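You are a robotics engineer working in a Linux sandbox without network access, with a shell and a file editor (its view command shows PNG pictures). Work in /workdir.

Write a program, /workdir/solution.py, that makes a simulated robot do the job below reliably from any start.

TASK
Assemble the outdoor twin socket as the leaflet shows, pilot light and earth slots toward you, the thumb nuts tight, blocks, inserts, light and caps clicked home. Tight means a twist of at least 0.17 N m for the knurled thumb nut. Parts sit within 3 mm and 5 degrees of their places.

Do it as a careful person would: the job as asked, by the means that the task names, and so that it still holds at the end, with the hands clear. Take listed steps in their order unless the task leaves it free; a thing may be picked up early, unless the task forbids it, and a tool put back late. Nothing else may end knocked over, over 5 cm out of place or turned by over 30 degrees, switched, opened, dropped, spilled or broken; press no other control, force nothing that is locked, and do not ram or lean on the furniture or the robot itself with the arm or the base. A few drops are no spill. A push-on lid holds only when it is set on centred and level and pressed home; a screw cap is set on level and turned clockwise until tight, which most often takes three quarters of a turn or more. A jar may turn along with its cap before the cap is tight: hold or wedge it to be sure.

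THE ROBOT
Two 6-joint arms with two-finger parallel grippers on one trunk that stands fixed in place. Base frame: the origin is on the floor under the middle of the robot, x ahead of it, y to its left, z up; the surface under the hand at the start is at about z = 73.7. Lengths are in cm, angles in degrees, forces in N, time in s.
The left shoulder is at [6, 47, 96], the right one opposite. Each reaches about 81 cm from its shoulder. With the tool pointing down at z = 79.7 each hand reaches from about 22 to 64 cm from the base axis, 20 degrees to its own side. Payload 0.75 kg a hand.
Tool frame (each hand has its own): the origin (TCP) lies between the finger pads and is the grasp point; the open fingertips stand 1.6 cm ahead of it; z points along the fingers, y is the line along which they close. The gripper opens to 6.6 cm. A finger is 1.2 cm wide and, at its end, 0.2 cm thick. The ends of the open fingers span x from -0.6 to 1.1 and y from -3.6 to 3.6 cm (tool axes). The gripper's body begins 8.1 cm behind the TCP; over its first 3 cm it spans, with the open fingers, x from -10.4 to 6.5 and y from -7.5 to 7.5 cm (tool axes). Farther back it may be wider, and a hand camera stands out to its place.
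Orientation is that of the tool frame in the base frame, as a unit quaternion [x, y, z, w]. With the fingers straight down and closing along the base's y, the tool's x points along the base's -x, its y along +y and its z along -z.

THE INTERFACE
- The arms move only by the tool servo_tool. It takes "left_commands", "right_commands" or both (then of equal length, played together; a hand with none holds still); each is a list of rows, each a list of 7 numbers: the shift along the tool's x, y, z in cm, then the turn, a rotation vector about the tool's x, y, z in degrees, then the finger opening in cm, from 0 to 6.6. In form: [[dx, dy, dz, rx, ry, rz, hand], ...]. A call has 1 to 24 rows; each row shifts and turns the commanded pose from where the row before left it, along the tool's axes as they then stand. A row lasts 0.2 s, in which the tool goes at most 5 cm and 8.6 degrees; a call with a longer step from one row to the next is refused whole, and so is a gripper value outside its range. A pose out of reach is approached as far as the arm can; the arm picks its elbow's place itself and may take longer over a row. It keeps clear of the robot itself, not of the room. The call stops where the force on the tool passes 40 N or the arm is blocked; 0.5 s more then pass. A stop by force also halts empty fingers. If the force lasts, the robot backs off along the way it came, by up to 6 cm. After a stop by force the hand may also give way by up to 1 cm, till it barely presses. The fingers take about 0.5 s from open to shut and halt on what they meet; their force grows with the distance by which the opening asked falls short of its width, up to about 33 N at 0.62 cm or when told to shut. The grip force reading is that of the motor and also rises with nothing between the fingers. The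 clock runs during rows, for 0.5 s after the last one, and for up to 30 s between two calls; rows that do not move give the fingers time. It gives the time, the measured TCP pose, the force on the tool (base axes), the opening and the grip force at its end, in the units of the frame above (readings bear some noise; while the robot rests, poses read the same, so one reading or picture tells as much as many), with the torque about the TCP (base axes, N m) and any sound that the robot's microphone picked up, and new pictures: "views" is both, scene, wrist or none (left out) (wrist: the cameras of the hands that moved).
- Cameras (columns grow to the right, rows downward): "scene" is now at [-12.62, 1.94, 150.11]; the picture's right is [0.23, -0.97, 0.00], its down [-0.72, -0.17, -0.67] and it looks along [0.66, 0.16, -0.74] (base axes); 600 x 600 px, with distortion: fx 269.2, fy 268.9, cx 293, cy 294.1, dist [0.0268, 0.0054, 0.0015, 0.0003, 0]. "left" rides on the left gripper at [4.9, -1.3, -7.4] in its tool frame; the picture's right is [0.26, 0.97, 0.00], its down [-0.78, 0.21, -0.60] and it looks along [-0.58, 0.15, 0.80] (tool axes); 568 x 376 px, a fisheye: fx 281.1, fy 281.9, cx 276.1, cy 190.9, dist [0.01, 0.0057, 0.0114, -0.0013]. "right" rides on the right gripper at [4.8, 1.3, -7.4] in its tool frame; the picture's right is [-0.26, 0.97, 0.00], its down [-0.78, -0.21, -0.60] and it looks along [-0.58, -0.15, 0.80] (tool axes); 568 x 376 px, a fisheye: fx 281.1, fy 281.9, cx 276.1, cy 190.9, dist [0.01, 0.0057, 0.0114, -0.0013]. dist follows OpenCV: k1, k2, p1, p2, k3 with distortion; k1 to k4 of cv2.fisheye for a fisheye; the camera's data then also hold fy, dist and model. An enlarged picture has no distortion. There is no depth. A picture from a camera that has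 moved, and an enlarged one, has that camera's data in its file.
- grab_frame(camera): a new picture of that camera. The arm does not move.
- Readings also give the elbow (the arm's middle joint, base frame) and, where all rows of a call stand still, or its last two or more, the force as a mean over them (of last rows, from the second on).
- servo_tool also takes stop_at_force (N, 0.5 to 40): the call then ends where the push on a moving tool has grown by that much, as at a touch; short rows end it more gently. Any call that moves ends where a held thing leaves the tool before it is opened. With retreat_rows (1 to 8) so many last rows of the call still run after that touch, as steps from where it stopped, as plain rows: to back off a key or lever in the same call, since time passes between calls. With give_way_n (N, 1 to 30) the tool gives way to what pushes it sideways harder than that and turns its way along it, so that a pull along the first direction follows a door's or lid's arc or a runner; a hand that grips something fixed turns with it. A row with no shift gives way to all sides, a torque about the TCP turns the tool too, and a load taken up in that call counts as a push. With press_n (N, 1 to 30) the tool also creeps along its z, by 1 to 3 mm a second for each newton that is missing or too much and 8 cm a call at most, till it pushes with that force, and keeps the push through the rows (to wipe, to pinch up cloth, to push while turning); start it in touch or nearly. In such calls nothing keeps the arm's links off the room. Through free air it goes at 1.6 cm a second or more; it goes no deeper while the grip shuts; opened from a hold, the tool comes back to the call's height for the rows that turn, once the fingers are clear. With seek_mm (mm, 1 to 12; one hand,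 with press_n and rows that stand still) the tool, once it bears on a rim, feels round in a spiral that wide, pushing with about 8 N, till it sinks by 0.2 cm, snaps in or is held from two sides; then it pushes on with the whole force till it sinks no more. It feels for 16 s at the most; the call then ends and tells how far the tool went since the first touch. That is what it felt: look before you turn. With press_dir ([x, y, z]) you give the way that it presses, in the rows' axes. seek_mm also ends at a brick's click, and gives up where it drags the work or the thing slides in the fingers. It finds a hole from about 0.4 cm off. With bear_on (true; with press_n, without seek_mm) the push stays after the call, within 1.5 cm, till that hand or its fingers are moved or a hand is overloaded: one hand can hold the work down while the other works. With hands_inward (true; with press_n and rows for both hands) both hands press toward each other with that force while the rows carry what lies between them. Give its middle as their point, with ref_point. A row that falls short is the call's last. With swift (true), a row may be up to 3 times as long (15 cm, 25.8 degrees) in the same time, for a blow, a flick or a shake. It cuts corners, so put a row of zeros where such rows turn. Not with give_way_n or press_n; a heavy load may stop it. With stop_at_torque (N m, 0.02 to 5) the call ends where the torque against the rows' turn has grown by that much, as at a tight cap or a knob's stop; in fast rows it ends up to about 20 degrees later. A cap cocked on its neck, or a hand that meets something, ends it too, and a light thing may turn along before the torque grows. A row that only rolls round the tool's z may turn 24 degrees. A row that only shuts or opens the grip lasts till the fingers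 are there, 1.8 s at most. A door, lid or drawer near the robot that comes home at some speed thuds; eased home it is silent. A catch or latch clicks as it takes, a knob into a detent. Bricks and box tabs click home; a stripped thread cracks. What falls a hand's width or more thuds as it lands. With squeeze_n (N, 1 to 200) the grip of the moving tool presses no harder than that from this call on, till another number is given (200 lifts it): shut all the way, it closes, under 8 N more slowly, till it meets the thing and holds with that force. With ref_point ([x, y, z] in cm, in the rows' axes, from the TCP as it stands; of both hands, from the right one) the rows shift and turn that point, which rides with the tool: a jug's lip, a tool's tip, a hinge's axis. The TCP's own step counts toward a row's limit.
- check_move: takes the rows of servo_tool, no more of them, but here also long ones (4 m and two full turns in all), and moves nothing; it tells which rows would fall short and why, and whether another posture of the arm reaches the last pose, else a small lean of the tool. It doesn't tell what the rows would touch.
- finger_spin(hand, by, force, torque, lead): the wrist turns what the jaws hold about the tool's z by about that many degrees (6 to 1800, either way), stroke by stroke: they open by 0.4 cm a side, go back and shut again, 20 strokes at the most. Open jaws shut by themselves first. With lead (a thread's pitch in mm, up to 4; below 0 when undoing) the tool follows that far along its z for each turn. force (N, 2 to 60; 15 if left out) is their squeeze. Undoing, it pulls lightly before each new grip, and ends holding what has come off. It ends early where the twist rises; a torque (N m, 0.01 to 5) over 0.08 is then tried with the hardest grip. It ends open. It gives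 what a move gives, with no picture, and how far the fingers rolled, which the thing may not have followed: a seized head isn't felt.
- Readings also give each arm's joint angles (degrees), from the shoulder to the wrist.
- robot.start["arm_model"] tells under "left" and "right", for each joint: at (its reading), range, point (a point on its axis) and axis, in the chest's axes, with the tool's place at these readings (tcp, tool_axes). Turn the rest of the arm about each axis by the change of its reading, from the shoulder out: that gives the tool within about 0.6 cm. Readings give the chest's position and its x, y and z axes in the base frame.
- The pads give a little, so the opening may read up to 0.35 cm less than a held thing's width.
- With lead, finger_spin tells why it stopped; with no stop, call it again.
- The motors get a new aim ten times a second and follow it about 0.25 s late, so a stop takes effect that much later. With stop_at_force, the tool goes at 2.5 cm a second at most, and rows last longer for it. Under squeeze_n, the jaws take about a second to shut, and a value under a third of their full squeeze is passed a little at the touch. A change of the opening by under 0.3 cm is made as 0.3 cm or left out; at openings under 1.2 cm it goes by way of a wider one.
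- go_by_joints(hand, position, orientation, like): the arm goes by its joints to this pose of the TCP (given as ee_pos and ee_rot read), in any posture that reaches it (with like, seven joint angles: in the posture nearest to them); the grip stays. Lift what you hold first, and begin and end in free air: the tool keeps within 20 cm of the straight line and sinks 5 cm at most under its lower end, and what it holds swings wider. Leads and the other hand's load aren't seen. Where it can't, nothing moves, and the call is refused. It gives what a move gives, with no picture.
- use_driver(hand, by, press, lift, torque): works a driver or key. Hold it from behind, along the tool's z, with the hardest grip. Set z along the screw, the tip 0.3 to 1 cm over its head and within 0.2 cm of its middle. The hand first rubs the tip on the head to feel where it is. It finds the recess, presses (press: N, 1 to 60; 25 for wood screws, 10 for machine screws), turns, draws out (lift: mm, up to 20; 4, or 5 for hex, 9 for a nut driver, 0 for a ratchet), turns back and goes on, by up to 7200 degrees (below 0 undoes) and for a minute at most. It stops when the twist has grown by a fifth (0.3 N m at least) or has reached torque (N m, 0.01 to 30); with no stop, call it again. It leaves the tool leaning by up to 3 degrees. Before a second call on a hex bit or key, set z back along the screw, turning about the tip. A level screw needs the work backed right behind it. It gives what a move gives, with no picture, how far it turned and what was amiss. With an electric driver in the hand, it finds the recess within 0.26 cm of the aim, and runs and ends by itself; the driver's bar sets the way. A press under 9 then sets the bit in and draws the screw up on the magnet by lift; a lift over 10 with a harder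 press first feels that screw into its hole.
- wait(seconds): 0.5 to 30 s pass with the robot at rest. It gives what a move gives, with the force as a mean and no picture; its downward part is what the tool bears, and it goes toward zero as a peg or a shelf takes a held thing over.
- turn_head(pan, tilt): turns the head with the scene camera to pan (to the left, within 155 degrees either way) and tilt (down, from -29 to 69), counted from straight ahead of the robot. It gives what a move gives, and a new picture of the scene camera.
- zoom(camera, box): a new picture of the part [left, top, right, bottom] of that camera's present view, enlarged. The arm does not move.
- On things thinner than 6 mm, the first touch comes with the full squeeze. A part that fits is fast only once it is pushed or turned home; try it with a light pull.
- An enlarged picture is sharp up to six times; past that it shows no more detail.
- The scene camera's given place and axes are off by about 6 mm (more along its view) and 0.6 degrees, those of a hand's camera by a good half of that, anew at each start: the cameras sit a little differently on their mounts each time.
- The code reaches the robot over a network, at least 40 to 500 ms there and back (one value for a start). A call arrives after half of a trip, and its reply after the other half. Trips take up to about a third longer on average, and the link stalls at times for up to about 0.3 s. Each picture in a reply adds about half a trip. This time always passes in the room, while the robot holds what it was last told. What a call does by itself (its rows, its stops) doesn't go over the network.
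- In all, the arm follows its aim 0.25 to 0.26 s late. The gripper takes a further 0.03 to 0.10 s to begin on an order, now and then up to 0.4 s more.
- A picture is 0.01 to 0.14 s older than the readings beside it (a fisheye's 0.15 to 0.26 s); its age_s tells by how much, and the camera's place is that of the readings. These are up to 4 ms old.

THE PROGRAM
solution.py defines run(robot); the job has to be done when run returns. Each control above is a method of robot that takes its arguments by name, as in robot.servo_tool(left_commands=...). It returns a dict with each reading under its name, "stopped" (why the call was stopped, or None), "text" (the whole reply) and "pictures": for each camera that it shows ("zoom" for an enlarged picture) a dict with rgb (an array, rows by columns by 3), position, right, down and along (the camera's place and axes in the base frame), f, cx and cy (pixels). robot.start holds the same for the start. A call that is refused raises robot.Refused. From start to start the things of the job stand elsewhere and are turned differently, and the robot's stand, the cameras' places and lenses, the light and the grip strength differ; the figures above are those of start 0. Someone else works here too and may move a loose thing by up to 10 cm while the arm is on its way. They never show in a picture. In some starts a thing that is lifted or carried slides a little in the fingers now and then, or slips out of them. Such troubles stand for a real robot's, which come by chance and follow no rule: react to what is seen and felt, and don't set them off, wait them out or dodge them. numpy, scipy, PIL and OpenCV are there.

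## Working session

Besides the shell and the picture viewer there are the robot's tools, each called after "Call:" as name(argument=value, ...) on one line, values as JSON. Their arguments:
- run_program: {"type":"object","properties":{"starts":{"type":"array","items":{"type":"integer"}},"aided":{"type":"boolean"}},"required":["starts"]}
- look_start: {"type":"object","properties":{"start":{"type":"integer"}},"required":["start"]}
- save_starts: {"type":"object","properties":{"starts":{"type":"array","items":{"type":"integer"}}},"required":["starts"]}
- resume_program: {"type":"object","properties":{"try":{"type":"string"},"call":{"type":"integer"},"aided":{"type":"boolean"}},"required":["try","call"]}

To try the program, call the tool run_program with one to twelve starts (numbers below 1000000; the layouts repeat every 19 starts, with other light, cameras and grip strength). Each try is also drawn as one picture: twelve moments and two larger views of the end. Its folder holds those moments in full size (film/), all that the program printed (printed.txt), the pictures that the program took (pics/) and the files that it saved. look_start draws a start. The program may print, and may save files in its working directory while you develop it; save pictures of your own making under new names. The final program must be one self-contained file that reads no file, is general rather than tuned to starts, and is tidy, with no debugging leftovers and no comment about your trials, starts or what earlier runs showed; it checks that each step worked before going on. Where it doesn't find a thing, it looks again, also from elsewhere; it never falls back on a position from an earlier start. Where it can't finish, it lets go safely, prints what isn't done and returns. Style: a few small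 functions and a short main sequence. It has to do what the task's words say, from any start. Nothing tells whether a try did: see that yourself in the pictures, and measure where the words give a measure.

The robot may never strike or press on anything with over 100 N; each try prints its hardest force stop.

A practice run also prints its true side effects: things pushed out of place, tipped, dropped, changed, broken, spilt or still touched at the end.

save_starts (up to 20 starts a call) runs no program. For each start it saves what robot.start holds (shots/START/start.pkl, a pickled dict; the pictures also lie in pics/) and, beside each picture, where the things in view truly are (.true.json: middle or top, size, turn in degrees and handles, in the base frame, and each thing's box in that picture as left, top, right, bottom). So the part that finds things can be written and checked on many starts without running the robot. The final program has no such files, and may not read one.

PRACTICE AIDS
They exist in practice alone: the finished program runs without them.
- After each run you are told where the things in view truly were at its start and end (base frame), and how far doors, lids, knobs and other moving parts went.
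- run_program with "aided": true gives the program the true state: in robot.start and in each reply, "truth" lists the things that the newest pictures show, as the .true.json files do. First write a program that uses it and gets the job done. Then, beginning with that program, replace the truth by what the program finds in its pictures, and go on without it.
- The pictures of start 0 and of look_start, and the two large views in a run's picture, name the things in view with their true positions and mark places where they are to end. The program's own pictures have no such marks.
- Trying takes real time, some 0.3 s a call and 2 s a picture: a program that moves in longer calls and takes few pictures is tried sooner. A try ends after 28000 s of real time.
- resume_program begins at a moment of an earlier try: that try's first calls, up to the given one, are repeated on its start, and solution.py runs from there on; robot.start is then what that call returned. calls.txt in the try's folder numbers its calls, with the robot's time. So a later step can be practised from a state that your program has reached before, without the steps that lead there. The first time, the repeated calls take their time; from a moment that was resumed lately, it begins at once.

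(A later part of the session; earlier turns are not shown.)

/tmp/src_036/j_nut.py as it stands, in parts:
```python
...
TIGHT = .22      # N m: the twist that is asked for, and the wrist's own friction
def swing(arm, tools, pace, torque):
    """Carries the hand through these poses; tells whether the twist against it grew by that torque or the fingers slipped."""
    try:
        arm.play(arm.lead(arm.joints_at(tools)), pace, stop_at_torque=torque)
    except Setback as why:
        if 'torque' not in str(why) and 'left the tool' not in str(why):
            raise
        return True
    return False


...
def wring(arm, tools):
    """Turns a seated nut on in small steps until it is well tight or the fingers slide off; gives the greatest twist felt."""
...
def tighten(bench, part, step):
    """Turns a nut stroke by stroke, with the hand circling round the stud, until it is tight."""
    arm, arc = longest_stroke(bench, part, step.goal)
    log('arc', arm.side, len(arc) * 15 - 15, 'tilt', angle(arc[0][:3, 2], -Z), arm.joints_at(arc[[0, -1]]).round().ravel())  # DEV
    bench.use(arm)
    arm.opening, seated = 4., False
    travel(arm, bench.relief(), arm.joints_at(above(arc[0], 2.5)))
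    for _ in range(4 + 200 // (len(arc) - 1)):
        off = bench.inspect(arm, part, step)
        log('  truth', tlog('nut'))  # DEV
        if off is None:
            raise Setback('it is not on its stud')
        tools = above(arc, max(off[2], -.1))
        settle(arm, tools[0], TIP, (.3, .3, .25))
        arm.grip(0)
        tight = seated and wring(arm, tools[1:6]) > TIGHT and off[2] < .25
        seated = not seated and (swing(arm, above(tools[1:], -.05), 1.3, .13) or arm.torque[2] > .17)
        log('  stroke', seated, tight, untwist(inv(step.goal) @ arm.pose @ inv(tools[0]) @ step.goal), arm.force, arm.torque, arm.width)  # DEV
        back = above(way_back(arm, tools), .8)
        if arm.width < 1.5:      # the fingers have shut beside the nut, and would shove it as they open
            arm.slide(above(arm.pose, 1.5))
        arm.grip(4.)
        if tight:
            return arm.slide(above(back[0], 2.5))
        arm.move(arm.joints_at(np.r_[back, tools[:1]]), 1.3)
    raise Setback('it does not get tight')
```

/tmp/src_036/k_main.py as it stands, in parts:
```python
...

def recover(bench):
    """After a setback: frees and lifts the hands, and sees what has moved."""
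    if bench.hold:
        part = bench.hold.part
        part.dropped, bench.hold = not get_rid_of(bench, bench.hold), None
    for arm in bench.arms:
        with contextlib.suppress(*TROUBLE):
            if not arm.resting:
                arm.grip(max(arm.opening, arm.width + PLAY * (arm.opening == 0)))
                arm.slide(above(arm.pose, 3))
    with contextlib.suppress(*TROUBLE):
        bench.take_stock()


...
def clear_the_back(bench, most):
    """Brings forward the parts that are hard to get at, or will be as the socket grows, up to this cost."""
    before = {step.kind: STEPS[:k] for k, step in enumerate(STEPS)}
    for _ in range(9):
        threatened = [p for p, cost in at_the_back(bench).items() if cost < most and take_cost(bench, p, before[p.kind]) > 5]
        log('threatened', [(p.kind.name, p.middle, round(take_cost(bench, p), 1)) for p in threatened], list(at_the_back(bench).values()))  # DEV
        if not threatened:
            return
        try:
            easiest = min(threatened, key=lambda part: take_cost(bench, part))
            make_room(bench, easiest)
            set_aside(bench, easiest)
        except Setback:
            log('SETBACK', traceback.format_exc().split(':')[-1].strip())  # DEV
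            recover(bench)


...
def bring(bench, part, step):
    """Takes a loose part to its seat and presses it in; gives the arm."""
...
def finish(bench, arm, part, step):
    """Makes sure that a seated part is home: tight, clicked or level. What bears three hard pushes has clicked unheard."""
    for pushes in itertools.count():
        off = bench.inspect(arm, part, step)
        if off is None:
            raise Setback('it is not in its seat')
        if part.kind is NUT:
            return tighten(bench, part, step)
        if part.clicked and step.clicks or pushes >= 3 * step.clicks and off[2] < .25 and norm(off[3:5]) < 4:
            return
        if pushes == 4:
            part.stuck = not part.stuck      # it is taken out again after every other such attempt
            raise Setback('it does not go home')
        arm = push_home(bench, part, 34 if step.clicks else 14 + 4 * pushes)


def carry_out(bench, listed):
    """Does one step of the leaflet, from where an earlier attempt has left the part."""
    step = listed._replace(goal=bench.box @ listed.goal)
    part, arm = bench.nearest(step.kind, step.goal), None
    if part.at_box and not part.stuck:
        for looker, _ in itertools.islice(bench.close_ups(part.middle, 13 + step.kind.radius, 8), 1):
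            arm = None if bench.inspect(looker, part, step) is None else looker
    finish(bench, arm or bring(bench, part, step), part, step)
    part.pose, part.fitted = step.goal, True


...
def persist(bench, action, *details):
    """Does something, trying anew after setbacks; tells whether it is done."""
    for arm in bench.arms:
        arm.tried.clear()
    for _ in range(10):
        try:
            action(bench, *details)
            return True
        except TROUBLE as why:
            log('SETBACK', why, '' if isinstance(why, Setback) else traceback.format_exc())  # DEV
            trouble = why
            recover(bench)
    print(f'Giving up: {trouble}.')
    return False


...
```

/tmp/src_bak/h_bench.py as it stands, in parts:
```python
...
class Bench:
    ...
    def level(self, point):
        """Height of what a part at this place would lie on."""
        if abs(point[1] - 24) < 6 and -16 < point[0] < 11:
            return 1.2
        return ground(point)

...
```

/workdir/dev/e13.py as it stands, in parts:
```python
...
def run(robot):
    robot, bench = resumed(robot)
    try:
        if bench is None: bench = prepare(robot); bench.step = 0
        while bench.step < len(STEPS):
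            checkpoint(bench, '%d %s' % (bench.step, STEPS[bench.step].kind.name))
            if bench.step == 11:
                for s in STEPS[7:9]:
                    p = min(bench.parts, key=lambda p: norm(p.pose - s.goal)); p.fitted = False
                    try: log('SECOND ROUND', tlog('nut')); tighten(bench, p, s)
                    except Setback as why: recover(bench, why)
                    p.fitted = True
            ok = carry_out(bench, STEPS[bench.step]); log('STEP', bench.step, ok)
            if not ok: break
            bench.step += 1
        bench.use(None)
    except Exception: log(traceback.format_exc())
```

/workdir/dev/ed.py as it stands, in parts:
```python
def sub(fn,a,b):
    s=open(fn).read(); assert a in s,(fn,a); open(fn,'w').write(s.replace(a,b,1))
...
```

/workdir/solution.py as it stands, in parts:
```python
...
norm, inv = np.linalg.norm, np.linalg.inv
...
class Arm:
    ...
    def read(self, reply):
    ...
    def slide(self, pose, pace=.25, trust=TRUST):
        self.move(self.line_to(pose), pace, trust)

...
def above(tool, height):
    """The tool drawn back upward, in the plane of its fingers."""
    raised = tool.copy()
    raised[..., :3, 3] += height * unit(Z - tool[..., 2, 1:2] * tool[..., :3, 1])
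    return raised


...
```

Call:
run_program(starts=[200,201,202,203,204,205], aided=false)

```text
start 200: the program ran to its end; ended at 2290 s after 1170 calls; force stops 0; side effects: none; picture: runs/037_start200/film.png
truly, at the start (base frame, cm): orange gasket middle [45.2, 27.6, 76.4], turned -94.0 degrees; blue socket panel middle [60.1, 26.5, 77.1], turned -94.0 degrees; grey cable grommet middle [44.5, -8.5, 76.5], turned 79.0 degrees; grey cable grommet middle [52.1, -35.8, 75.5], turned 170.0 degrees; red terminal block middle [32.9, -26.4, 75.7], turned 115.0 degrees; blue terminal block middle [38.4, -19.1, 75.7], turned 132.0 degrees; green terminal block middle [34.4, -20.9, 75.7], turned -89.0 degrees; knurled thumb nut middle [40.3, 3.3, 75.6], turned 123.0 degrees; knurled thumb nut middle [62.3, -27.8, 75.6], turned 123.0 degrees; knurled thumb nut middle [51.6, -23.0, 75.6], turned -94.0 degrees; knurled thumb nut middle [51.2, -28.0, 75.6], turned -94.0 degrees; cream socket insert middle [64.6, -2.6, 76.6], turned 143.0 degrees; grey weather cap middle [37.9, -3.3, 76.2], turned -114.0 degrees; cream socket insert middle [63.1, -20.1, 76.6], turned 60.0 degrees; grey weather cap middle [37.4, 11.1, 76.2], turned -176.0 degrees; red pilot light middle [46.5, -31.2, 75.7], turned -98.0 degrees
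truly, at the end (base frame, cm): orange gasket middle [50.4, 3.8, 81.0], turned 89.0 degrees; blue socket panel middle [50.5, 3.9, 82.2], turned -91.0 degrees; grey cable grommet middle [50.5, 12.2, 79.2], turned 89.0 degrees; grey cable grommet middle [50.4, -4.5, 79.2], turned -91.0 degrees; red terminal block middle [50.5, 8.2, 76.6], turned -91.0 degrees; blue terminal block middle [50.5, 3.8, 76.6], turned -90.0 degrees; green terminal block middle [50.4, -0.6, 76.6], turned -91.0 degrees; knurled thumb nut middle [46.4, 11.5, 82.7], turned -71.0 degrees; knurled thumb nut middle [54.6, 11.4, 82.7], turned -139.0 degrees; knurled thumb nut middle [54.5, -3.8, 82.7], turned 52.0 degrees; knurled thumb nut middle [46.3, -3.7, 82.7], turned -46.0 degrees; cream socket insert middle [50.4, 0.9, 82.6], turned -91.0 degrees; grey weather cap middle [50.4, 0.9, 83.3], turned -111.0 degrees; cream socket insert middle [50.5, 6.9, 82.6], turned -91.0 degrees; grey weather cap middle [50.5, 6.9, 83.3], turned -38.0 degrees; red pilot light middle [46.9, 3.9, 82.2], turned 150.0 degrees
The socket is assembled.

start 201: the program ran to its end; ended at 2188 s after 1216 calls; force stops 0; side effects: none; picture: runs/037_start201/film.png
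truly, at the start (base frame, cm): orange gasket middle [43.4, 28.5, 75.6], turned -92.0 degrees; blue socket panel middle [58.4, 27.9, 76.4], turned -92.0 degrees; grey cable grommet middle [65.3, 12.6, 75.7], turned -127.0 degrees; grey cable grommet middle [37.0, -10.2, 75.7], turned 73.0 degrees; red terminal block middle [37.9, -18.3, 75.4], turned -92.0 degrees; blue terminal block middle [34.1, -22.7, 75.0], turned -83.0 degrees; green terminal block middle [34.7, -13.8, 75.0], turned 84.0 degrees; knurled thumb nut middle [66.3, -16.0, 73.8], turned 84.0 degrees; knurled thumb nut middle [43.7, -34.3, 73.8], turned 143.0 degrees; knurled thumb nut middle [49.9, -21.2, 74.8], turned 47.0 degrees; knurled thumb nut middle [51.0, -26.9, 74.8], turned -92.0 degrees; cream socket insert middle [67.7, -33.0, 74.9], turned 50.0 degrees; grey weather cap middle [59.5, -27.7, 75.5], turned -92.0 degrees; cream socket insert middle [45.7, -12.8, 75.9], turned -175.0 degrees; grey weather cap middle [38.5, 15.7, 75.5], turned 92.0 degrees; red pilot light middle [45.3, -29.5, 75.0], turned 71.0 degrees
truly, at the end (base frame, cm): orange gasket middle [52.2, 4.1, 80.2], turned 87.0 degrees; blue socket panel middle [52.3, 4.1, 81.5], turned -93.0 degrees; grey cable grommet middle [51.9, -4.2, 78.4], turned -93.0 degrees; grey cable grommet middle [52.7, 12.4, 78.4], turned 87.0 degrees; red terminal block middle [52.5, 8.5, 75.8], turned -93.0 degrees; blue terminal block middle [52.3, 4.1, 75.8], turned 87.0 degrees; green terminal block middle [52.1, -0.3, 75.8], turned 87.0 degrees; knurled thumb nut middle [48.6, 11.9, 81.9], turned 153.0 degrees; knurled thumb nut middle [47.8, -3.3, 81.9], turned -88.0 degrees; knurled thumb nut middle [56.0, -3.7, 81.9], turned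 -146.0 degrees; knurled thumb nut middle [56.7, 11.5, 81.9], turned 0.0 degrees; cream socket insert middle [52.4, 7.1, 81.8], turned -93.0 degrees; grey weather cap middle [52.4, 7.1, 82.6], turned -168.0 degrees; cream socket insert middle [52.1, 1.1, 81.8], turned -93.0 degrees; grey weather cap middle [52.1, 1.1, 82.6], turned -163.0 degrees; red pilot light middle [48.7, 4.3, 81.5], turned 154.0 degrees
The socket is assembled.

start 202: the program ran to its end; ended at 2013 s after 1131 calls; force stops 0; side effects: none; picture: runs/037_start202/film.png
truly, at the start (base frame, cm): orange gasket middle [36.5, 27.5, 77.2], turned -88.0 degrees; blue socket panel middle [51.4, 28.1, 78.0], turned -88.0 degrees; grey cable grommet middle [62.8, -5.9, 76.8], turned 111.0 degrees; grey cable grommet middle [52.7, -9.7, 77.3], turned -25.0 degrees; red terminal block middle [34.6, -30.3, 76.6], turned 101.0 degrees; blue terminal block middle [31.4, -13.3, 76.6], turned 101.0 degrees; green terminal block middle [34.6, -13.6, 77.0], turned -88.0 degrees; knurled thumb nut middle [59.3, 8.4, 76.4], turned -74.0 degrees; knurled thumb nut middle [43.6, -11.2, 76.4], turned 171.0 degrees; knurled thumb nut middle [46.3, -22.9, 76.4], turned 156.0 degrees; knurled thumb nut middle [44.4, -30.1, 76.4], turned 22.0 degrees; cream socket insert middle [58.1, 1.0, 77.5], turned 56.0 degrees; grey weather cap middle [57.6, -21.4, 77.1], turned 141.0 degrees; cream socket insert middle [64.2, -31.3, 76.5], turned 176.0 degrees; grey weather cap middle [34.4, 9.8, 77.1], turned -137.0 degrees; red pilot light middle [40.1, -22.4, 76.6], turned -112.0 degrees
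truly, at the end (base frame, cm): orange gasket middle [47.5, 3.9, 81.8], turned -88.0 degrees; blue socket panel middle [47.5, 3.9, 83.1], turned -88.0 degrees; grey cable grommet middle [47.8, -4.5, 80.0], turned -88.0 degrees; red terminal block middle [47.3, 8.3, 77.4], turned 92.0 degrees; blue terminal block middle [47.5, 3.9, 77.4], turned 93.0 degrees; green terminal block middle [47.6, -0.5, 77.4], turned -88.0 degrees; knurled thumb nut middle [43.1, 11.3, 83.5], turned 163.0 degrees; knurled thumb nut middle [51.9, -3.5, 83.5], turned 125.0 degrees; knurled thumb nut middle [51.3, 11.7, 83.5], turned -38.0 degrees; knurled thumb nut middle [43.7, -3.8, 83.5], turned 165.0 degrees; cream socket insert middle [47.7, 0.9, 83.4], turned -88.0 degrees; grey weather cap middle [47.4, 6.9, 84.2], turned 127.0 degrees; cream socket insert middle [47.4, 6.9, 83.4], turned -88.0 degrees; grey weather cap middle [47.7, 0.9, 84.2], turned 74.0 degrees; red pilot light middle [43.9, 3.8, 83.1], turned 139.0 degrees; white face plate middle [56.6, -66.2, 76.5], turned -88.0 degrees
The socket is assembled.

start 203: the program ran to its end; ended at 1993 s after 1075 calls; force stops 0; side effects: none; picture: runs/037_start203/film.png
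truly, at the start (base frame, cm): orange gasket middle [38.0, 24.6, 77.3], turned -86.0 degrees; blue socket panel middle [53.0, 25.6, 78.0], turned -86.0 degrees; grey cable grommet middle [49.4, -14.9, 77.4], turned 155.0 degrees; grey cable grommet middle [43.7, -12.9, 77.4], turned 111.0 degrees; red terminal block middle [35.4, -23.5, 76.6], turned -63.0 degrees; blue terminal block middle [37.6, -33.3, 76.6], turned 117.0 degrees; green terminal block middle [37.1, -19.2, 76.6], turned -108.0 degrees; knurled thumb nut middle [52.7, -41.3, 75.5], turned 121.0 degrees; knurled thumb nut middle [60.5, 5.0, 76.5], turned -80.0 degrees; knurled thumb nut middle [46.9, -33.6, 76.5], turned 123.0 degrees; knurled thumb nut middle [51.7, -27.9, 76.5], turned -89.0 degrees; cream socket insert middle [62.6, -1.1, 77.5], turned -40.0 degrees; grey weather cap middle [62.8, -28.1, 77.1], turned -86.0 degrees; cream socket insert middle [62.8, -15.4, 77.5], turned -101.0 degrees; grey weather cap middle [37.8, -4.4, 77.1], turned 48.0 degrees; red pilot light middle [44.2, -25.7, 76.6], turned 172.0 degrees
truly, at the end (base frame, cm): orange gasket middle [46.7, 2.0, 81.9], turned -83.0 degrees; blue socket panel middle [46.7, 1.9, 83.1], turned -83.0 degrees; grey cable grommet middle [47.8, -6.3, 80.0], turned 97.0 degrees; grey cable grommet middle [45.7, 10.2, 80.0], turned 97.0 degrees; red terminal block middle [46.2, 6.4, 77.4], turned -83.0 degrees; blue terminal block middle [46.7, 2.0, 77.4], turned -82.0 degrees; green terminal block middle [47.3, -2.4, 77.4], turned -82.0 degrees; knurled thumb nut middle [43.6, -6.1, 83.6], turned -106.0 degrees; knurled thumb nut middle [41.7, 9.0, 83.6], turned 31.0 degrees; knurled thumb nut middle [49.9, 10.0, 83.6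], turned -39.0 degrees; knurled thumb nut middle [51.8, -5.0, 83.6], turned -62.0 degrees; cream socket insert middle [47.1, -1.0, 83.4], turned -82.0 degrees; grey weather cap middle [46.3, 4.9, 84.2], turned -37.0 degrees; grey weather cap middle [47.1, -1.0, 84.2], turned -173.0 degrees; red pilot light middle [43.1, 1.5, 83.1], turned -121.0 degrees
The socket is assembled.

start 204: the program ran to its end; ended at 2970 s after 1560 calls; force stops 0; side effects: none; picture: runs/037_start204/film.png
truly, at the start (base frame, cm): orange gasket middle [39.2, 27.0, 76.3], turned -89.0 degrees; blue socket panel middle [54.2, 27.3, 77.0], turned -89.0 degrees; grey cable grommet middle [31.9, -10.2, 76.4], turned 131.0 degrees; grey cable grommet middle [62.8, -17.5, 76.4], turned 146.0 degrees; red terminal block middle [37.2, -18.2, 75.6], turned 55.0 degrees; blue terminal block middle [32.1, -19.3, 75.6], turned 159.0 degrees; green terminal block middle [31.9, -30.9, 75.6], turned 134.0 degrees; knurled thumb nut middle [62.7, -29.0, 75.5], turned -94.0 degrees; knurled thumb nut middle [34.3, -1.7, 75.5], turned -147.0 degrees; knurled thumb nut middle [48.3, -25.6, 75.5], turned 164.0 degrees; knurled thumb nut middle [44.3, -23.3, 75.5], turned 106.0 degrees; cream socket insert middle [41.5, -36.0, 75.5], turned 163.0 degrees; grey weather cap middle [56.3, -21.3, 76.1], turned 157.0 degrees; cream socket insert middle [59.1, -5.8, 76.5], turned 156.0 degrees; grey weather cap middle [62.2, 7.4, 76.1], turned -162.0 degrees; red pilot light middle [42.8, -29.6, 75.6], turned -29.0 degrees
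truly, at the end (base frame, cm): orange gasket middle [49.7, 3.2, 80.9], turned 91.0 degrees; blue socket panel middle [49.8, 3.1, 82.1], turned -89.0 degrees; grey cable grommet middle [49.6, 11.5, 79.0], turned 91.0 degrees; grey cable grommet middle [49.9, -5.2, 79.0], turned 91.0 degrees; red terminal block middle [49.7, 7.6, 76.4], turned 91.0 degrees; blue terminal block middle [49.8, 3.2, 76.4], turned 91.0 degrees; green terminal block middle [49.8, -1.2, 76.4], turned 90.0 degrees; knurled thumb nut middle [45.8, -4.5, 82.6], turned 86.0 degrees; knurled thumb nut middle [45.6, 10.7, 82.6], turned -126.0 degrees; knurled thumb nut middle [53.8, 10.8, 82.6], turned -106.0 degrees; knurled thumb nut middle [54.0, -4.4, 82.6], turned -80.0 degrees; cream socket insert middle [49.8, 6.1, 82.4], turned -89.0 degrees; grey weather cap middle [49.8, 6.1, 83.2], turned 140.0 degrees; cream socket insert middle [49.9, 0.1, 82.4], turned -89.0 degrees; grey weather cap middle [49.9, 0.1, 83.2], turned 137.0 degrees; red pilot light middle [46.2, 3.1, 82.1], turned 143.0 degrees
The socket is assembled.

start 205: the program ran to its end; ended at 2795 s after 1404 calls; force stops 0; side effects: none; picture: runs/037_start205/film.png
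truly, at the start (base frame, cm): orange gasket middle [42.3, 25.1, 75.6], turned -97.0 degrees; blue socket panel middle [57.2, 23.3, 76.4], turned -97.0 degrees; grey cable grommet middle [41.5, -20.7, 75.7], turned -61.0 degrees; grey cable grommet middle [62.5, -18.9, 74.7], turned -161.0 degrees; red terminal block middle [28.0, -30.7, 75.0], turned 50.0 degrees; blue terminal block middle [32.3, -21.2, 75.0], turned -147.0 degrees; green terminal block middle [29.1, -15.7, 75.0], turned 39.0 degrees; knurled thumb nut middle [29.9, -9.9, 74.8], turned 139.0 degrees; knurled thumb nut middle [57.6, -9.5, 74.8], turned -62.0 degrees; knurled thumb nut middle [36.2, -33.2, 74.8], turned 124.0 degrees; knurled thumb nut middle [45.7, -30.7, 74.8], turned -97.0 degrees; cream socket insert middle [41.7, -37.4, 75.3], turned -115.0 degrees; grey weather cap middle [54.1, -32.2, 75.5], turned -97.0 degrees; cream socket insert middle [54.2, -20.9, 75.9], turned 127.0 degrees; grey weather cap middle [37.8, 2.9, 75.5], turned 65.0 degrees; red pilot light middle [42.2, -30.5, 75.0], turned 44.0 degrees
truly, at the end (base frame, cm): orange gasket middle [46.3, 1.2, 80.2], turned 87.0 degrees; blue socket panel middle [46.3, 1.3, 81.5], turned -93.0 degrees; grey cable grommet middle [46.8, 9.6, 78.4], turned 87.0 degrees; grey cable grommet middle [45.9, -7.1, 78.4], turned 87.0 degrees; red terminal block middle [46.6, 5.6, 75.8], turned 87.0 degrees; blue terminal block middle [46.3, 1.2, 75.8], turned 87.0 degrees; green terminal block middle [46.1, -3.1, 75.8], turned -93.0 degrees; knurled thumb nut middle [50.1, -6.5, 81.9], turned 154.0 degrees; knurled thumb nut middle [42.6, 9.0, 81.9], turned 92.0 degrees; knurled thumb nut middle [41.9, -6.1, 81.9], turned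 -87.0 degrees; knurled thumb nut middle [50.8, 8.6, 81.9], turned 3.0 degrees; cream socket insert middle [46.4, 4.3, 81.8], turned -93.0 degrees; grey weather cap middle [46.4, 4.3, 82.6], turned 72.0 degrees; grey weather cap middle [46.1, -1.7, 82.6], turned 84.0 degrees; red pilot light middle [42.7, 1.4, 81.5], turned -115.0 degrees; white face plate middle [47.5, -70.7, 74.9], turned -97.0 degrees
The socket is assembled.
```

```bash
cd /workdir; md5sum solution.py /tmp/final_v1.py; ls runs | tail -7; ls runs/037_start200 runs/037_start200/film; for r in runs/037_*; do echo $r: $(cat $r/printed.txt | tr '\n' ' ' | cut -c1-200); done; sed -n '1,3p;600,606p' runs/037_start200/calls.txt | cut -c1-400; df -h /workdir | tail -1
```

```text
c219cb9995e2ffccea93262557a1f310  solution.py
c219cb9995e2ffccea93262557a1f310  /tmp/final_v1.py
036_start146
037_start200
037_start201
037_start202
037_start203
037_start204
037_start205
runs/037_start200:
calls.txt
film
film.png
pics
printed.txt
solution.py

runs/037_start200/film:
00_0s.png
01_78s.png
02_140s.png
03_221s.png
04_344s.png
05_529s.png
06_813s.png
07_1059s.png
08_1303s.png
09_1524s.png
10_1881s.png
11_2290s.png
runs/037_start200: The socket is assembled.
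runs/037_start201: The socket is assembled.
runs/037_start202: The socket is assembled.
runs/037_start203: The socket is assembled.
runs/037_start204: The socket is assembled.
runs/037_start205: The socket is assembled.
1 5.1 s servo_tool
2 8.0 s servo_tool
3 9.3 s turn_head
600 1182.0 s servo_tool
601 1183.3 s servo_tool
602 1185.0 s servo_tool
603 1185.3 s zoom
604 1187.1 s servo_tool
605 1190.3 s servo_tool
606 1191.6 s servo_tool
/dev/vda        252G   18G   64G  22% /
```

View /workdir/runs/037_start204/film.png

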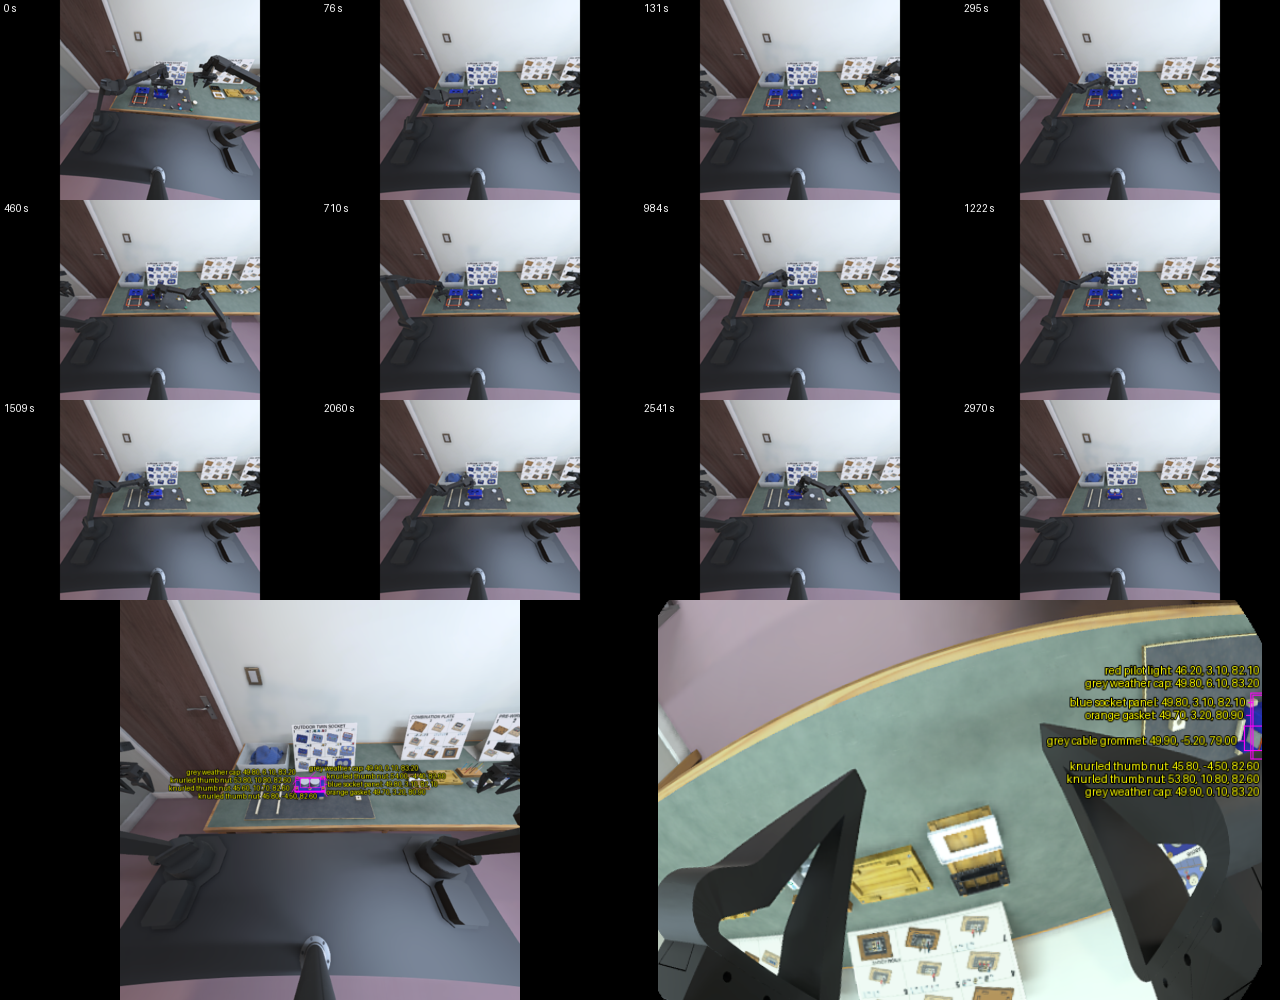

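```bash
cd /workdir; python - <<'E'
exec(open('dev/ed.py').read())
k='src/k_main.py'; j='src/j_nut.py'
sub(j,'"""Turns a nut stroke by stroke, with the hand circling round the stud, until it is tight."""','"""Turns a nut stroke by stroke, with the hand circling round the stud, until it is tight; gives the twist felt."""')
sub(j,"        tight = seated and wring(arm, tools[1:6]) > TIGHT and off[2] < .25\n","        felt = wring(arm, tools[1:6]) if seated else 0\n")
sub(j,"seated, tight, untwist","seated, felt, untwist")
sub(j,"        if tight:\n            return arm.slide(above(back[0], 2.5))\n","        if felt > TIGHT and off[2] < .25:\n            arm.slide(above(back[0], 2.5))\n            return felt\n")
sub(k,'''def recover(bench):
    """After a setback: frees and lifts the hands, and sees what has moved."""
''','''def recover(bench, why):
    """After a setback: frees and lifts the hands, and sees what has moved."""
    print(f'  Setback: {why}.')
''')
sub(k,'''        except Setback:
            log('SETBACK', traceback.format_exc().split(':')[-1].strip())  # DEV
            recover(bench)''','''        except Setback as why:
            log('SETBACK', why)  # DEV
            recover(bench, why)''')
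sub(k,'''            trouble = why
            recover(bench)
    print(f'Giving up: {trouble}.')
''','''            recover(bench, why)
''')
sub(k,'''"""Makes sure that a seated part is home: tight, clicked or level. What bears three hard pushes has clicked unheard."""''',
      '''"""Makes sure that a seated part is home, and tells what shows it. What bears three hard pushes has clicked unheard."""''')
sub(k,'''            return tighten(bench, part, step)
        if part.clicked and step.clicks or pushes >= 3 * step.clicks and off[2] < .25 and norm(off[3:5]) < 4:
            return
''','''            return f'tight at {tighten(bench, part, step):.2f} N m'
        if part.clicked and step.clicks:
            return 'clicked'
        if pushes >= 3 * step.clicks and off[2] < .25 and norm(off[3:5]) < 4:
            return 'down and level'
''')
sub(k,'''    finish(bench, arm or bring(bench, part, step), part, step)
    part.pose, part.fitted = step.goal, True
''','''    outcome = finish(bench, arm or bring(bench, part, step), part, step)
    part.pose, part.fitted = step.goal, True
    print(f'{step.kind.name}: {outcome}')
''')
E
dev/final.sh; python dev/unused.py; diff /tmp/final_v1.py solution.py; grep -n "recover(" solution.py; cp solution.py /tmp/final_v2.py; md5sum solution.py
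```

```text
 1955 12257 95755 solution.py
unused ['_', '__init__', 'run']
unused attrs []
undefined []
longest line 137
[]
1696c1696
<     """Turns a nut stroke by stroke, with the hand circling round the stud, until it is tight."""
---
>     """Turns a nut stroke by stroke, with the hand circling round the stud, until it is tight; gives the twist felt."""
1708c1708
<         tight = seated and wring(arm, tools[1:6]) > TIGHT and off[2] < .25
---
>         felt = wring(arm, tools[1:6]) if seated else 0
1714,1715c1714,1716
<         if tight:
<             return arm.slide(above(back[0], 2.5))
---
>         if felt > TIGHT and off[2] < .25:
>             arm.slide(above(back[0], 2.5))
>             return felt
1778c1779
< def recover(bench):
---
> def recover(bench, why):
1779a1781
>     print(f'  Setback: {why}.')
1809,1810c1811,1812
<         except Setback:
<             recover(bench)
---
>         except Setback as why:
>             recover(bench, why)
1861c1863
<     """Makes sure that a seated part is home: tight, clicked or level. What bears three hard pushes has clicked unheard."""
---
>     """Makes sure that a seated part is home, and tells what shows it. What bears three hard pushes has clicked unheard."""
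1867,1869c1869,1873
<             return tighten(bench, part, step)
<         if part.clicked and step.clicks or pushes >= 3 * step.clicks and off[2] < .25 and norm(off[3:5]) < 4:
<             return
---
>             return f'tight at {tighten(bench, part, step):.2f} N m'
>         if part.clicked and step.clicks:
>             return 'clicked'
>         if pushes >= 3 * step.clicks and off[2] < .25 and norm(off[3:5]) < 4:
>             return 'down and level'
1883c1887
<     finish(bench, arm or bring(bench, part, step), part, step)
---
>     outcome = finish(bench, arm or bring(bench, part, step), part, step)
1884a1889
>     print(f'{step.kind.name}: {outcome}')
1928,1930c1933
<             trouble = why
<             recover(bench)
<     print(f'Giving up: {trouble}.')
---
>             recover(bench, why)
1779:def recover(bench, why):
1812:            recover(bench, why)
1933:            recover(bench, why)
0fa91898ba0abe05b2067ae46e868315  solution.py
```

Call:
run_program(starts=[206,207,208,209,210,211], aided=false)

```text
start 206: the program ran to its end; ended at 1937 s after 1048 calls; force stops 0; side effects: none; picture: runs/038_start206/film.png
truly, at the start (base frame, cm): orange gasket middle [37.9, 27.3, 76.1], turned -88.0 degrees; blue socket panel middle [52.9, 27.8, 76.8], turned -88.0 degrees; grey cable grommet middle [43.9, -18.1, 76.2], turned -76.0 degrees; grey cable grommet middle [34.8, -4.0, 76.2], turned 47.0 degrees; red terminal block middle [32.0, -13.0, 75.4], turned -91.0 degrees; blue terminal block middle [35.6, -29.4, 75.4], turned 129.0 degrees; green terminal block middle [32.1, -18.4, 75.4], turned 110.0 degrees; knurled thumb nut middle [47.5, -9.5, 75.3], turned -56.0 degrees; knurled thumb nut middle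 [61.4, -20.4, 75.3], turned 122.0 degrees; knurled thumb nut middle [40.9, -26.8, 75.3], turned 106.0 degrees; knurled thumb nut middle [48.0, -28.5, 75.3], turned -65.0 degrees; cream socket insert middle [58.8, 5.8, 76.3], turned -85.0 degrees; grey weather cap middle [59.1, -3.7, 75.9], turned 6.0 degrees; cream socket insert middle [40.0, -36.3, 75.3], turned 134.0 degrees; grey weather cap middle [36.7, 11.0, 75.9], turned -15.0 degrees; red pilot light middle [45.6, -22.6, 75.4], turned -86.0 degrees
truly, at the end (base frame, cm): orange gasket middle [48.8, 3.5, 80.7], turned -88.0 degrees; blue socket panel middle [48.7, 3.5, 81.9], turned -88.0 degrees; grey cable grommet middle [49.0, -4.8, 78.9], turned 92.0 degrees; grey cable grommet middle [48.5, 11.9, 78.9], turned 92.0 degrees; red terminal block middle [48.6, 8.0, 76.2], turned 92.0 degrees; blue terminal block middle [48.8, 3.6, 76.2], turned 92.0 degrees; green terminal block middle [48.9, -0.8, 76.2], turned 92.0 degrees; knurled thumb nut middle [44.4, 11.0, 82.4], turned -48.0 degrees; knurled thumb nut middle [53.1, -3.9, 82.4], turned 176.0 degrees; knurled thumb nut middle [52.6, 11.3, 82.4], turned -137.0 degrees; knurled thumb nut middle [44.9, -4.2, 82.4], turned -9.0 degrees; cream socket insert middle [48.9, 0.5, 82.2], turned -88.0 degrees; grey weather cap middle [48.9, 0.5, 83.0], turned 37.0 degrees; cream socket insert middle [48.6, 6.5, 82.2], turned -88.0 degrees; grey weather cap middle [48.6, 6.5, 83.0], turned 45.0 degrees; red pilot light middle [45.1, 3.4, 81.9], turned 152.0 degrees
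blue block: clicked
red block: clicked
green block: clicked
grommet: down and level
grommet: down and level
gasket: down and level
panel: down and level
nut: tight at 0.29 N m
nut: tight at 0.27 N m
nut: tight at 0.30 N m
nut: tight at 0.31 N m
insert: clicked
insert: clicked
light: clicked
cap: clicked
cap: clicked
The socket is assembled.

start 207: the program ran to its end; ended at 1737 s after 968 calls; force stops 0; side effects: none; picture: runs/038_start207/film.png
truly, at the start (base frame, cm): orange gasket middle [36.6, 24.9, 76.7], turned -87.0 degrees; blue socket panel middle [51.5, 25.7, 77.5], turned -87.0 degrees; grey cable grommet middle [31.5, -11.0, 76.8], turned 42.0 degrees; grey cable grommet middle [55.8, -13.3, 76.8], turned -147.0 degrees; red terminal block middle [33.1, -21.6, 76.1], turned -27.0 degrees; blue terminal block middle [36.5, -31.1, 76.1], turned 59.0 degrees; green terminal block middle [35.3, -16.3, 76.5], turned -87.0 degrees; knurled thumb nut middle [68.2, -22.6, 74.9], turned 90.0 degrees; knurled thumb nut middle [38.8, -37.8, 74.9], turned -79.0 degrees; knurled thumb nut middle [47.4, -31.9, 75.9], turned 41.0 degrees; knurled thumb nut middle [43.9, -23.8, 75.9], turned -103.0 degrees; cream socket insert middle [58.4, 4.6, 77.0], turned -96.0 degrees; grey weather cap middle [63.1, -32.2, 76.3], turned -173.0 degrees; cream socket insert middle [51.0, -38.8, 76.0], turned -49.0 degrees; grey weather cap middle [31.6, -4.9, 76.6], turned 91.0 degrees; red pilot light middle [43.2, -32.0, 76.1], turned 69.0 degrees
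truly, at the end (base frame, cm): orange gasket middle [47.9, 1.5, 81.3], turned -87.0 degrees; blue socket panel middle [47.8, 1.5, 82.6], turned -87.0 degrees; grey cable grommet middle [48.4, -6.9, 79.5], turned -87.0 degrees; red terminal block middle [47.7, 5.9, 76.9], turned 93.0 degrees; blue terminal block middle [47.9, 1.5, 76.9], turned -86.0 degrees; green terminal block middle [48.1, -2.9, 76.9], turned -87.0 degrees; knurled thumb nut middle [52.4, -5.9, 83.0], turned 161.0 degrees; knurled thumb nut middle [44.2, -6.3, 83.0], turned 34.0 degrees; knurled thumb nut middle [51.6, 9.3, 83.0], turned 149.0 degrees; knurled thumb nut middle [43.4, 8.9, 83.0], turned 27.0 degrees; cream socket insert middle [48.0, -1.4, 82.9], turned -87.0 degrees; grey weather cap middle [47.7, 4.5, 83.7], turned -67.0 degrees; grey weather cap middle [48.0, -1.4, 83.7], turned -59.0 degrees; red pilot light middle [44.2, 1.3, 82.6], turned -145.0 degrees; white face plate middle [58.2, -68.6, 76.0], turned -87.0 degrees
blue block: clicked
red block: clicked
green block: clicked
grommet: down and level
grommet: down and level
gasket: down and level
panel: down and level
nut: tight at 0.32 N m
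nut: tight at 0.28 N m
nut: tight at 0.26 N m
nut: tight at 0.26 N m
insert: clicked
insert: clicked
light: clicked
cap: clicked
cap: clicked
The socket is assembled.

start 208: the program ran to its end; ended at 2694 s after 1342 calls; force stops 0; side effects: none; picture: runs/038_start208/film.png
truly, at the start (base frame, cm): orange gasket middle [46.0, 32.1, 77.0], turned -92.0 degrees; blue socket panel middle [61.0, 31.7, 77.8], turned -92.0 degrees; grey cable grommet middle [67.2, 0.7, 77.1], turned 76.0 degrees; grey cable grommet middle [46.0, -32.1, 76.1], turned 67.0 degrees; red terminal block middle [40.4, -16.7, 76.4], turned -59.0 degrees; blue terminal block middle [41.2, -23.1, 76.4], turned 81.0 degrees; green terminal block middle [36.4, -11.5, 76.4], turned 169.0 degrees; knurled thumb nut middle [36.3, 2.2, 76.2], turned -94.0 degrees; knurled thumb nut middle [66.8, -22.9, 76.2], turned -89.0 degrees; knurled thumb nut middle [53.5, -26.5, 76.2], turned 41.0 degrees; knurled thumb nut middle [54.3, -21.9, 76.2], turned -179.0 degrees; cream socket insert middle [67.8, -13.0, 77.3], turned 167.0 degrees; grey weather cap middle [44.1, -6.4, 76.8], turned -107.0 degrees; cream socket insert middle [60.4, -20.7, 77.3], turned -172.0 degrees; grey weather cap middle [42.6, 12.4, 76.8], turned -75.0 degrees; red pilot light middle [50.7, -16.6, 76.4], turned -11.0 degrees
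truly, at the end (base frame, cm): orange gasket middle [52.4, 8.7, 81.6], turned -88.0 degrees; blue socket panel middle [52.4, 8.7, 82.9], turned -88.0 degrees; grey cable grommet middle [52.2, 17.0, 79.8], turned 92.0 degrees; grey cable grommet middle [52.8, 0.3, 79.8], turned -88.0 degrees; red terminal block middle [52.3, 13.1, 77.2], turned 92.0 degrees; blue terminal block middle [52.5, 8.7, 77.2], turned -88.0 degrees; green terminal block middle [52.6, 4.3, 77.2], turned -88.0 degrees; knurled thumb nut middle [48.1, 16.1, 83.3], turned 55.0 degrees; knurled thumb nut middle [56.3, 16.4, 83.3], turned 74.0 degrees; knurled thumb nut middle [48.6, 0.9, 83.3], turned 8.0 degrees; knurled thumb nut middle [56.8, 1.2, 83.3], turned 154.0 degrees; cream socket insert middle [52.5, 5.7, 83.2], turned -88.0 degrees; grey weather cap middle [52.3, 11.7, 83.9], turned 167.0 degrees; grey weather cap middle [52.5, 5.7, 83.9], turned 139.0 degrees; red pilot light middle [48.8, 8.6, 82.8], turned -92.0 degrees
blue block: clicked
red block: clicked
green block: clicked
grommet: down and level
grommet: down and level
gasket: down and level
panel: down and level
nut: tight at 0.29 N m
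nut: tight at 0.28 N m
nut: tight at 0.33 N m
nut: tight at 0.35 N m
insert: clicked
insert: clicked
light: clicked
cap: clicked
cap: clicked
The socket is assembled.

start 209: the program ran to its end; ended at 2094 s after 977 calls; force stops 0; side effects: none; picture: runs/038_start209/film.png
truly, at the start (base frame, cm): orange gasket middle [34.6, 40.2, 75.7], turned -87.0 degrees; blue socket panel middle [49.6, 40.9, 76.4], turned -87.0 degrees; grey cable grommet middle [38.6, 28.5, 75.8], turned -88.0 degrees; grey cable grommet middle [62.0, 11.9, 73.8], turned -5.0 degrees; red terminal block middle [34.0, -9.8, 75.0], turned 95.0 degrees; blue terminal block middle [28.6, -3.3, 75.0], turned -28.0 degrees; green terminal block middle [33.0, -0.9, 75.4], turned -87.0 degrees; knurled thumb nut middle [38.9, -19.4, 74.9], turned -117.0 degrees; knurled thumb nut middle [54.4, 16.0, 74.9], turned -72.0 degrees; knurled thumb nut middle [39.0, -10.0, 74.9], turned 167.0 degrees; knurled thumb nut middle [47.1, -14.3, 74.9], turned -87.0 degrees; cream socket insert middle [56.3, 4.2, 75.9], turned -77.0 degrees; grey weather cap middle [47.7, -23.2, 74.5], turned -100.0 degrees; cream socket insert middle [49.4, 3.6, 75.9], turned -73.0 degrees; grey weather cap middle [34.7, 5.9, 75.5], turned 34.0 degrees; red pilot light middle [40.9, -15.1, 75.0], turned -123.0 degrees
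truly, at the end (base frame, cm): orange gasket middle [45.5, 16.7, 80.3], turned -88.0 degrees; blue socket panel middle [45.6, 16.7, 81.5], turned -88.0 degrees; grey cable grommet middle [45.2, 25.1, 78.4], turned 92.0 degrees; grey cable grommet middle [45.9, 8.4, 78.4], turned 92.0 degrees; red terminal block middle [45.4, 21.1, 75.8], turned 93.0 degrees; blue terminal block middle [45.6, 16.7, 75.8], turned 92.0 degrees; green terminal block middle [45.8, 12.3, 75.8], turned 92.0 degrees; knurled thumb nut middle [41.8, 9.0, 82.0], turned 85.0 degrees; knurled thumb nut middle [41.2, 24.2, 82.0], turned 26.0 degrees; knurled thumb nut middle [50.0, 9.3, 82.0], turned -109.0 degrees; knurled thumb nut middle [49.4, 24.5, 82.0], turned 112.0 degrees; grey weather cap middle [45.4, 19.7, 82.6], turned -84.0 degrees; cream socket insert middle [45.7, 13.7, 81.8], turned -87.0 degrees; grey weather cap middle [45.7, 13.7, 82.6], turned 64.0 degrees; red pilot light middle [42.0, 16.5, 81.5], turned 153.0 degrees; white face plate middle [55.3, -53.4, 75.0], turned -87.0 degrees
blue block: clicked
red block: clicked
green block: clicked
grommet: down and level
grommet: down and level
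gasket: down and level
panel: down and level
  Setback: it is not where it was.
nut: tight at 0.35 N m
nut: tight at 0.28 N m
nut: tight at 0.24 N m
nut: tight at 0.30 N m
insert: clicked
insert: clicked
light: clicked
cap: clicked
cap: clicked
The socket is assembled.

start 210: the program ran to its end; ended at 1872 s after 978 calls; force stops 0; side effects: none; picture: runs/038_start210/film.png
truly, at the start (base frame, cm): orange gasket middle [34.5, 28.6, 76.0], turned -85.0 degrees; blue socket panel middle [49.4, 29.9, 76.7], turned -85.0 degrees; grey cable grommet middle [47.9, -32.5, 75.1], turned 129.0 degrees; grey cable grommet middle [41.6, -7.0, 76.1], turned -140.0 degrees; red terminal block middle [34.3, -11.9, 75.3], turned 35.0 degrees; blue terminal block middle [30.9, -25.5, 75.3], turned -74.0 degrees; green terminal block middle [30.8, -16.9, 75.3], turned -134.0 degrees; knurled thumb nut middle [31.8, 11.7, 75.2], turned -11.0 degrees; knurled thumb nut middle [52.1, -20.6, 75.2], turned 87.0 degrees; knurled thumb nut middle [49.1, -25.6, 75.2], turned -21.0 degrees; knurled thumb nut middle [42.3, -27.9, 75.2], turned 132.0 degrees; cream socket insert middle [57.4, -2.1, 76.2], turned -152.0 degrees; grey weather cap middle [62.6, -28.7, 75.5], turned -13.0 degrees; cream socket insert middle [61.2, -16.8, 76.2], turned -108.0 degrees; grey weather cap middle [33.1, 2.8, 75.8], turned -37.0 degrees; red pilot light middle [42.4, -20.6, 75.3], turned -157.0 degrees
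truly, at the end (base frame, cm): orange gasket middle [46.6, 5.6, 80.6], turned -85.0 degrees; blue socket panel middle [46.6, 5.7, 81.8], turned -85.0 degrees; grey cable grommet middle [47.3, -2.8, 78.8], turned -85.0 degrees; grey cable grommet middle [45.9, 13.9, 78.8], turned 95.0 degrees; red terminal block middle [46.2, 10.0, 76.1], turned 95.0 degrees; blue terminal block middle [46.6, 5.6, 76.1], turned 95.0 degrees; green terminal block middle [47.0, 1.2, 76.1], turned -85.0 degrees; knurled thumb nut middle [41.9, 12.8, 82.3], turned 128.0 degrees; knurled thumb nut middle [51.3, -1.6, 82.3], turned 149.0 degrees; knurled thumb nut middle [50.1, 13.5, 82.3], turned 146.0 degrees; knurled thumb nut middle [43.2, -2.3, 82.3], turned 161.0 degrees; cream socket insert middle [46.9, 2.7, 82.1], turned -86.0 degrees; grey weather cap middle [46.4, 8.6, 82.9], turned 102.0 degrees; cream socket insert middle [46.4, 8.6, 82.1], turned -86.0 degrees; grey weather cap middle [46.9, 2.7, 82.9], turned 158.0 degrees; red pilot light middle [43.0, 5.4, 81.8], turned 144.0 degrees
blue block: clicked
red block: clicked
green block: clicked
grommet: down and level
grommet: down and level
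gasket: down and level
panel: down and level
nut: tight at 0.25 N m
nut: tight at 0.32 N m
nut: tight at 0.37 N m
nut: tight at 0.31 N m
insert: clicked
insert: clicked
light: clicked
cap: clicked
cap: clicked
The socket is assembled.

start 211: the program ran to its end; ended at 1787 s after 966 calls; force stops 0; side effects: none; picture: runs/038_start211/film.png
truly, at the start (base frame, cm): orange gasket middle [43.8, 25.8, 76.2], turned -97.0 degrees; blue socket panel middle [58.7, 24.0, 76.9], turned -97.0 degrees; grey cable grommet middle [34.3, -36.4, 75.3], turned 180.0 degrees; grey cable grommet middle [58.4, -39.9, 75.3], turned 29.0 degrees; red terminal block middle [31.6, -15.3, 75.5], turned 106.0 degrees; blue terminal block middle [35.1, -20.3, 75.5], turned 119.0 degrees; green terminal block middle [35.3, -14.5, 75.9], turned -97.0 degrees; knurled thumb nut middle [35.6, -1.8, 75.4], turned -8.0 degrees; knurled thumb nut middle [55.9, 12.9, 75.4], turned -61.0 degrees; knurled thumb nut middle [47.1, -22.4, 75.4], turned -84.0 degrees; knurled thumb nut middle [39.4, -31.6, 75.4], turned -160.0 degrees; cream socket insert middle [59.4, -12.3, 76.4], turned -80.0 degrees; grey weather cap middle [45.5, -39.0, 75.0], turned -114.0 degrees; cream socket insert middle [38.2, -37.5, 75.4], turned 84.0 degrees; grey weather cap middle [42.9, -15.7, 76.0], turned -110.0 degrees; red pilot light middle [46.6, -30.4, 75.5], turned 172.0 degrees
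truly, at the end (base frame, cm): orange gasket middle [48.2, 0.4, 80.8], turned 80.0 degrees; blue socket panel middle [48.3, 0.3, 82.0], turned -100.0 degrees; grey cable grommet middle [49.7, 8.5, 78.9], turned -100.0 degrees; grey cable grommet middle [46.8, -7.9, 78.9], turned 80.0 degrees; red terminal block middle [49.0, 4.7, 76.3], turned -100.0 degrees; blue terminal block middle [48.3, 0.3, 76.3], turned 81.0 degrees; green terminal block middle [47.5, -4.0, 76.3], turned -100.0 degrees; knurled thumb nut middle [53.6, 7.1, 82.4], turned 36.0 degrees; knurled thumb nut middle [45.5, 8.5, 82.5], turned -90.0 degrees; knurled thumb nut middle [51.0, -7.9, 82.5], turned -33.0 degrees; knurled thumb nut middle [42.9, -6.4, 82.5], turned -35.0 degrees; cream socket insert middle [47.8, -2.7, 82.3], turned -100.0 degrees; grey weather cap middle [48.8, 3.3, 83.1], turned 81.0 degrees; cream socket insert middle [48.8, 3.3, 82.3], turned -100.0 degrees; grey weather cap middle [47.8, -2.7, 83.1], turned 126.0 degrees; red pilot light middle [44.7, 0.9, 82.0], turned -174.0 degrees
blue block: clicked
red block: clicked
green block: clicked
grommet: down and level
grommet: down and level
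gasket: down and level
panel: down and level
nut: tight at 0.32 N m
nut: tight at 0.40 N m
nut: tight at 0.25 N m
nut: tight at 0.32 N m
insert: clicked
insert: clicked
light: clicked
cap: clicked
cap: clicked
The socket is assembled.
```

```bash
cd /workdir; md5sum solution.py /tmp/final_v2.py; ls runs/038_start206/pics | tail -4; python - <<'E'
import glob,cv2,numpy as np,os,re
ims=[]
for r in sorted(glob.glob('runs/038_*')):
    f=sorted(glob.glob(r+'/pics/*.png')+glob.glob(r+'/pics/*.jpg'),key=lambda n:int(re.match(r'\d+',os.path.basename(n)).group()))
    print(r,len(f),os.path.basename(f[-1]))
    im=cv2.resize(cv2.imread(f[-1]),(420,420)); cv2.putText(im,r[-3:],(5,22),0,.7,(0,255,255),2); ims.append(im)
cv2.imwrite('/tmp/end038.png',np.vstack([np.hstack(ims[:3]),np.hstack(ims[3:])]))
E
```

```text
0fa91898ba0abe05b2067ae46e868315  solution.py
0fa91898ba0abe05b2067ae46e868315  /tmp/final_v2.py
988_zoom.json
988_zoom.png
995_zoom.json
995_zoom.png
runs/038_start206 224 1108_zoom.png
runs/038_start207 206 1023_zoom.png
runs/038_start208 307 1406_zoom.png
runs/038_start209 214 1037_zoom.png
runs/038_start210 210 1036_zoom.png
runs/038_start211 230 1021_zoom.png
```

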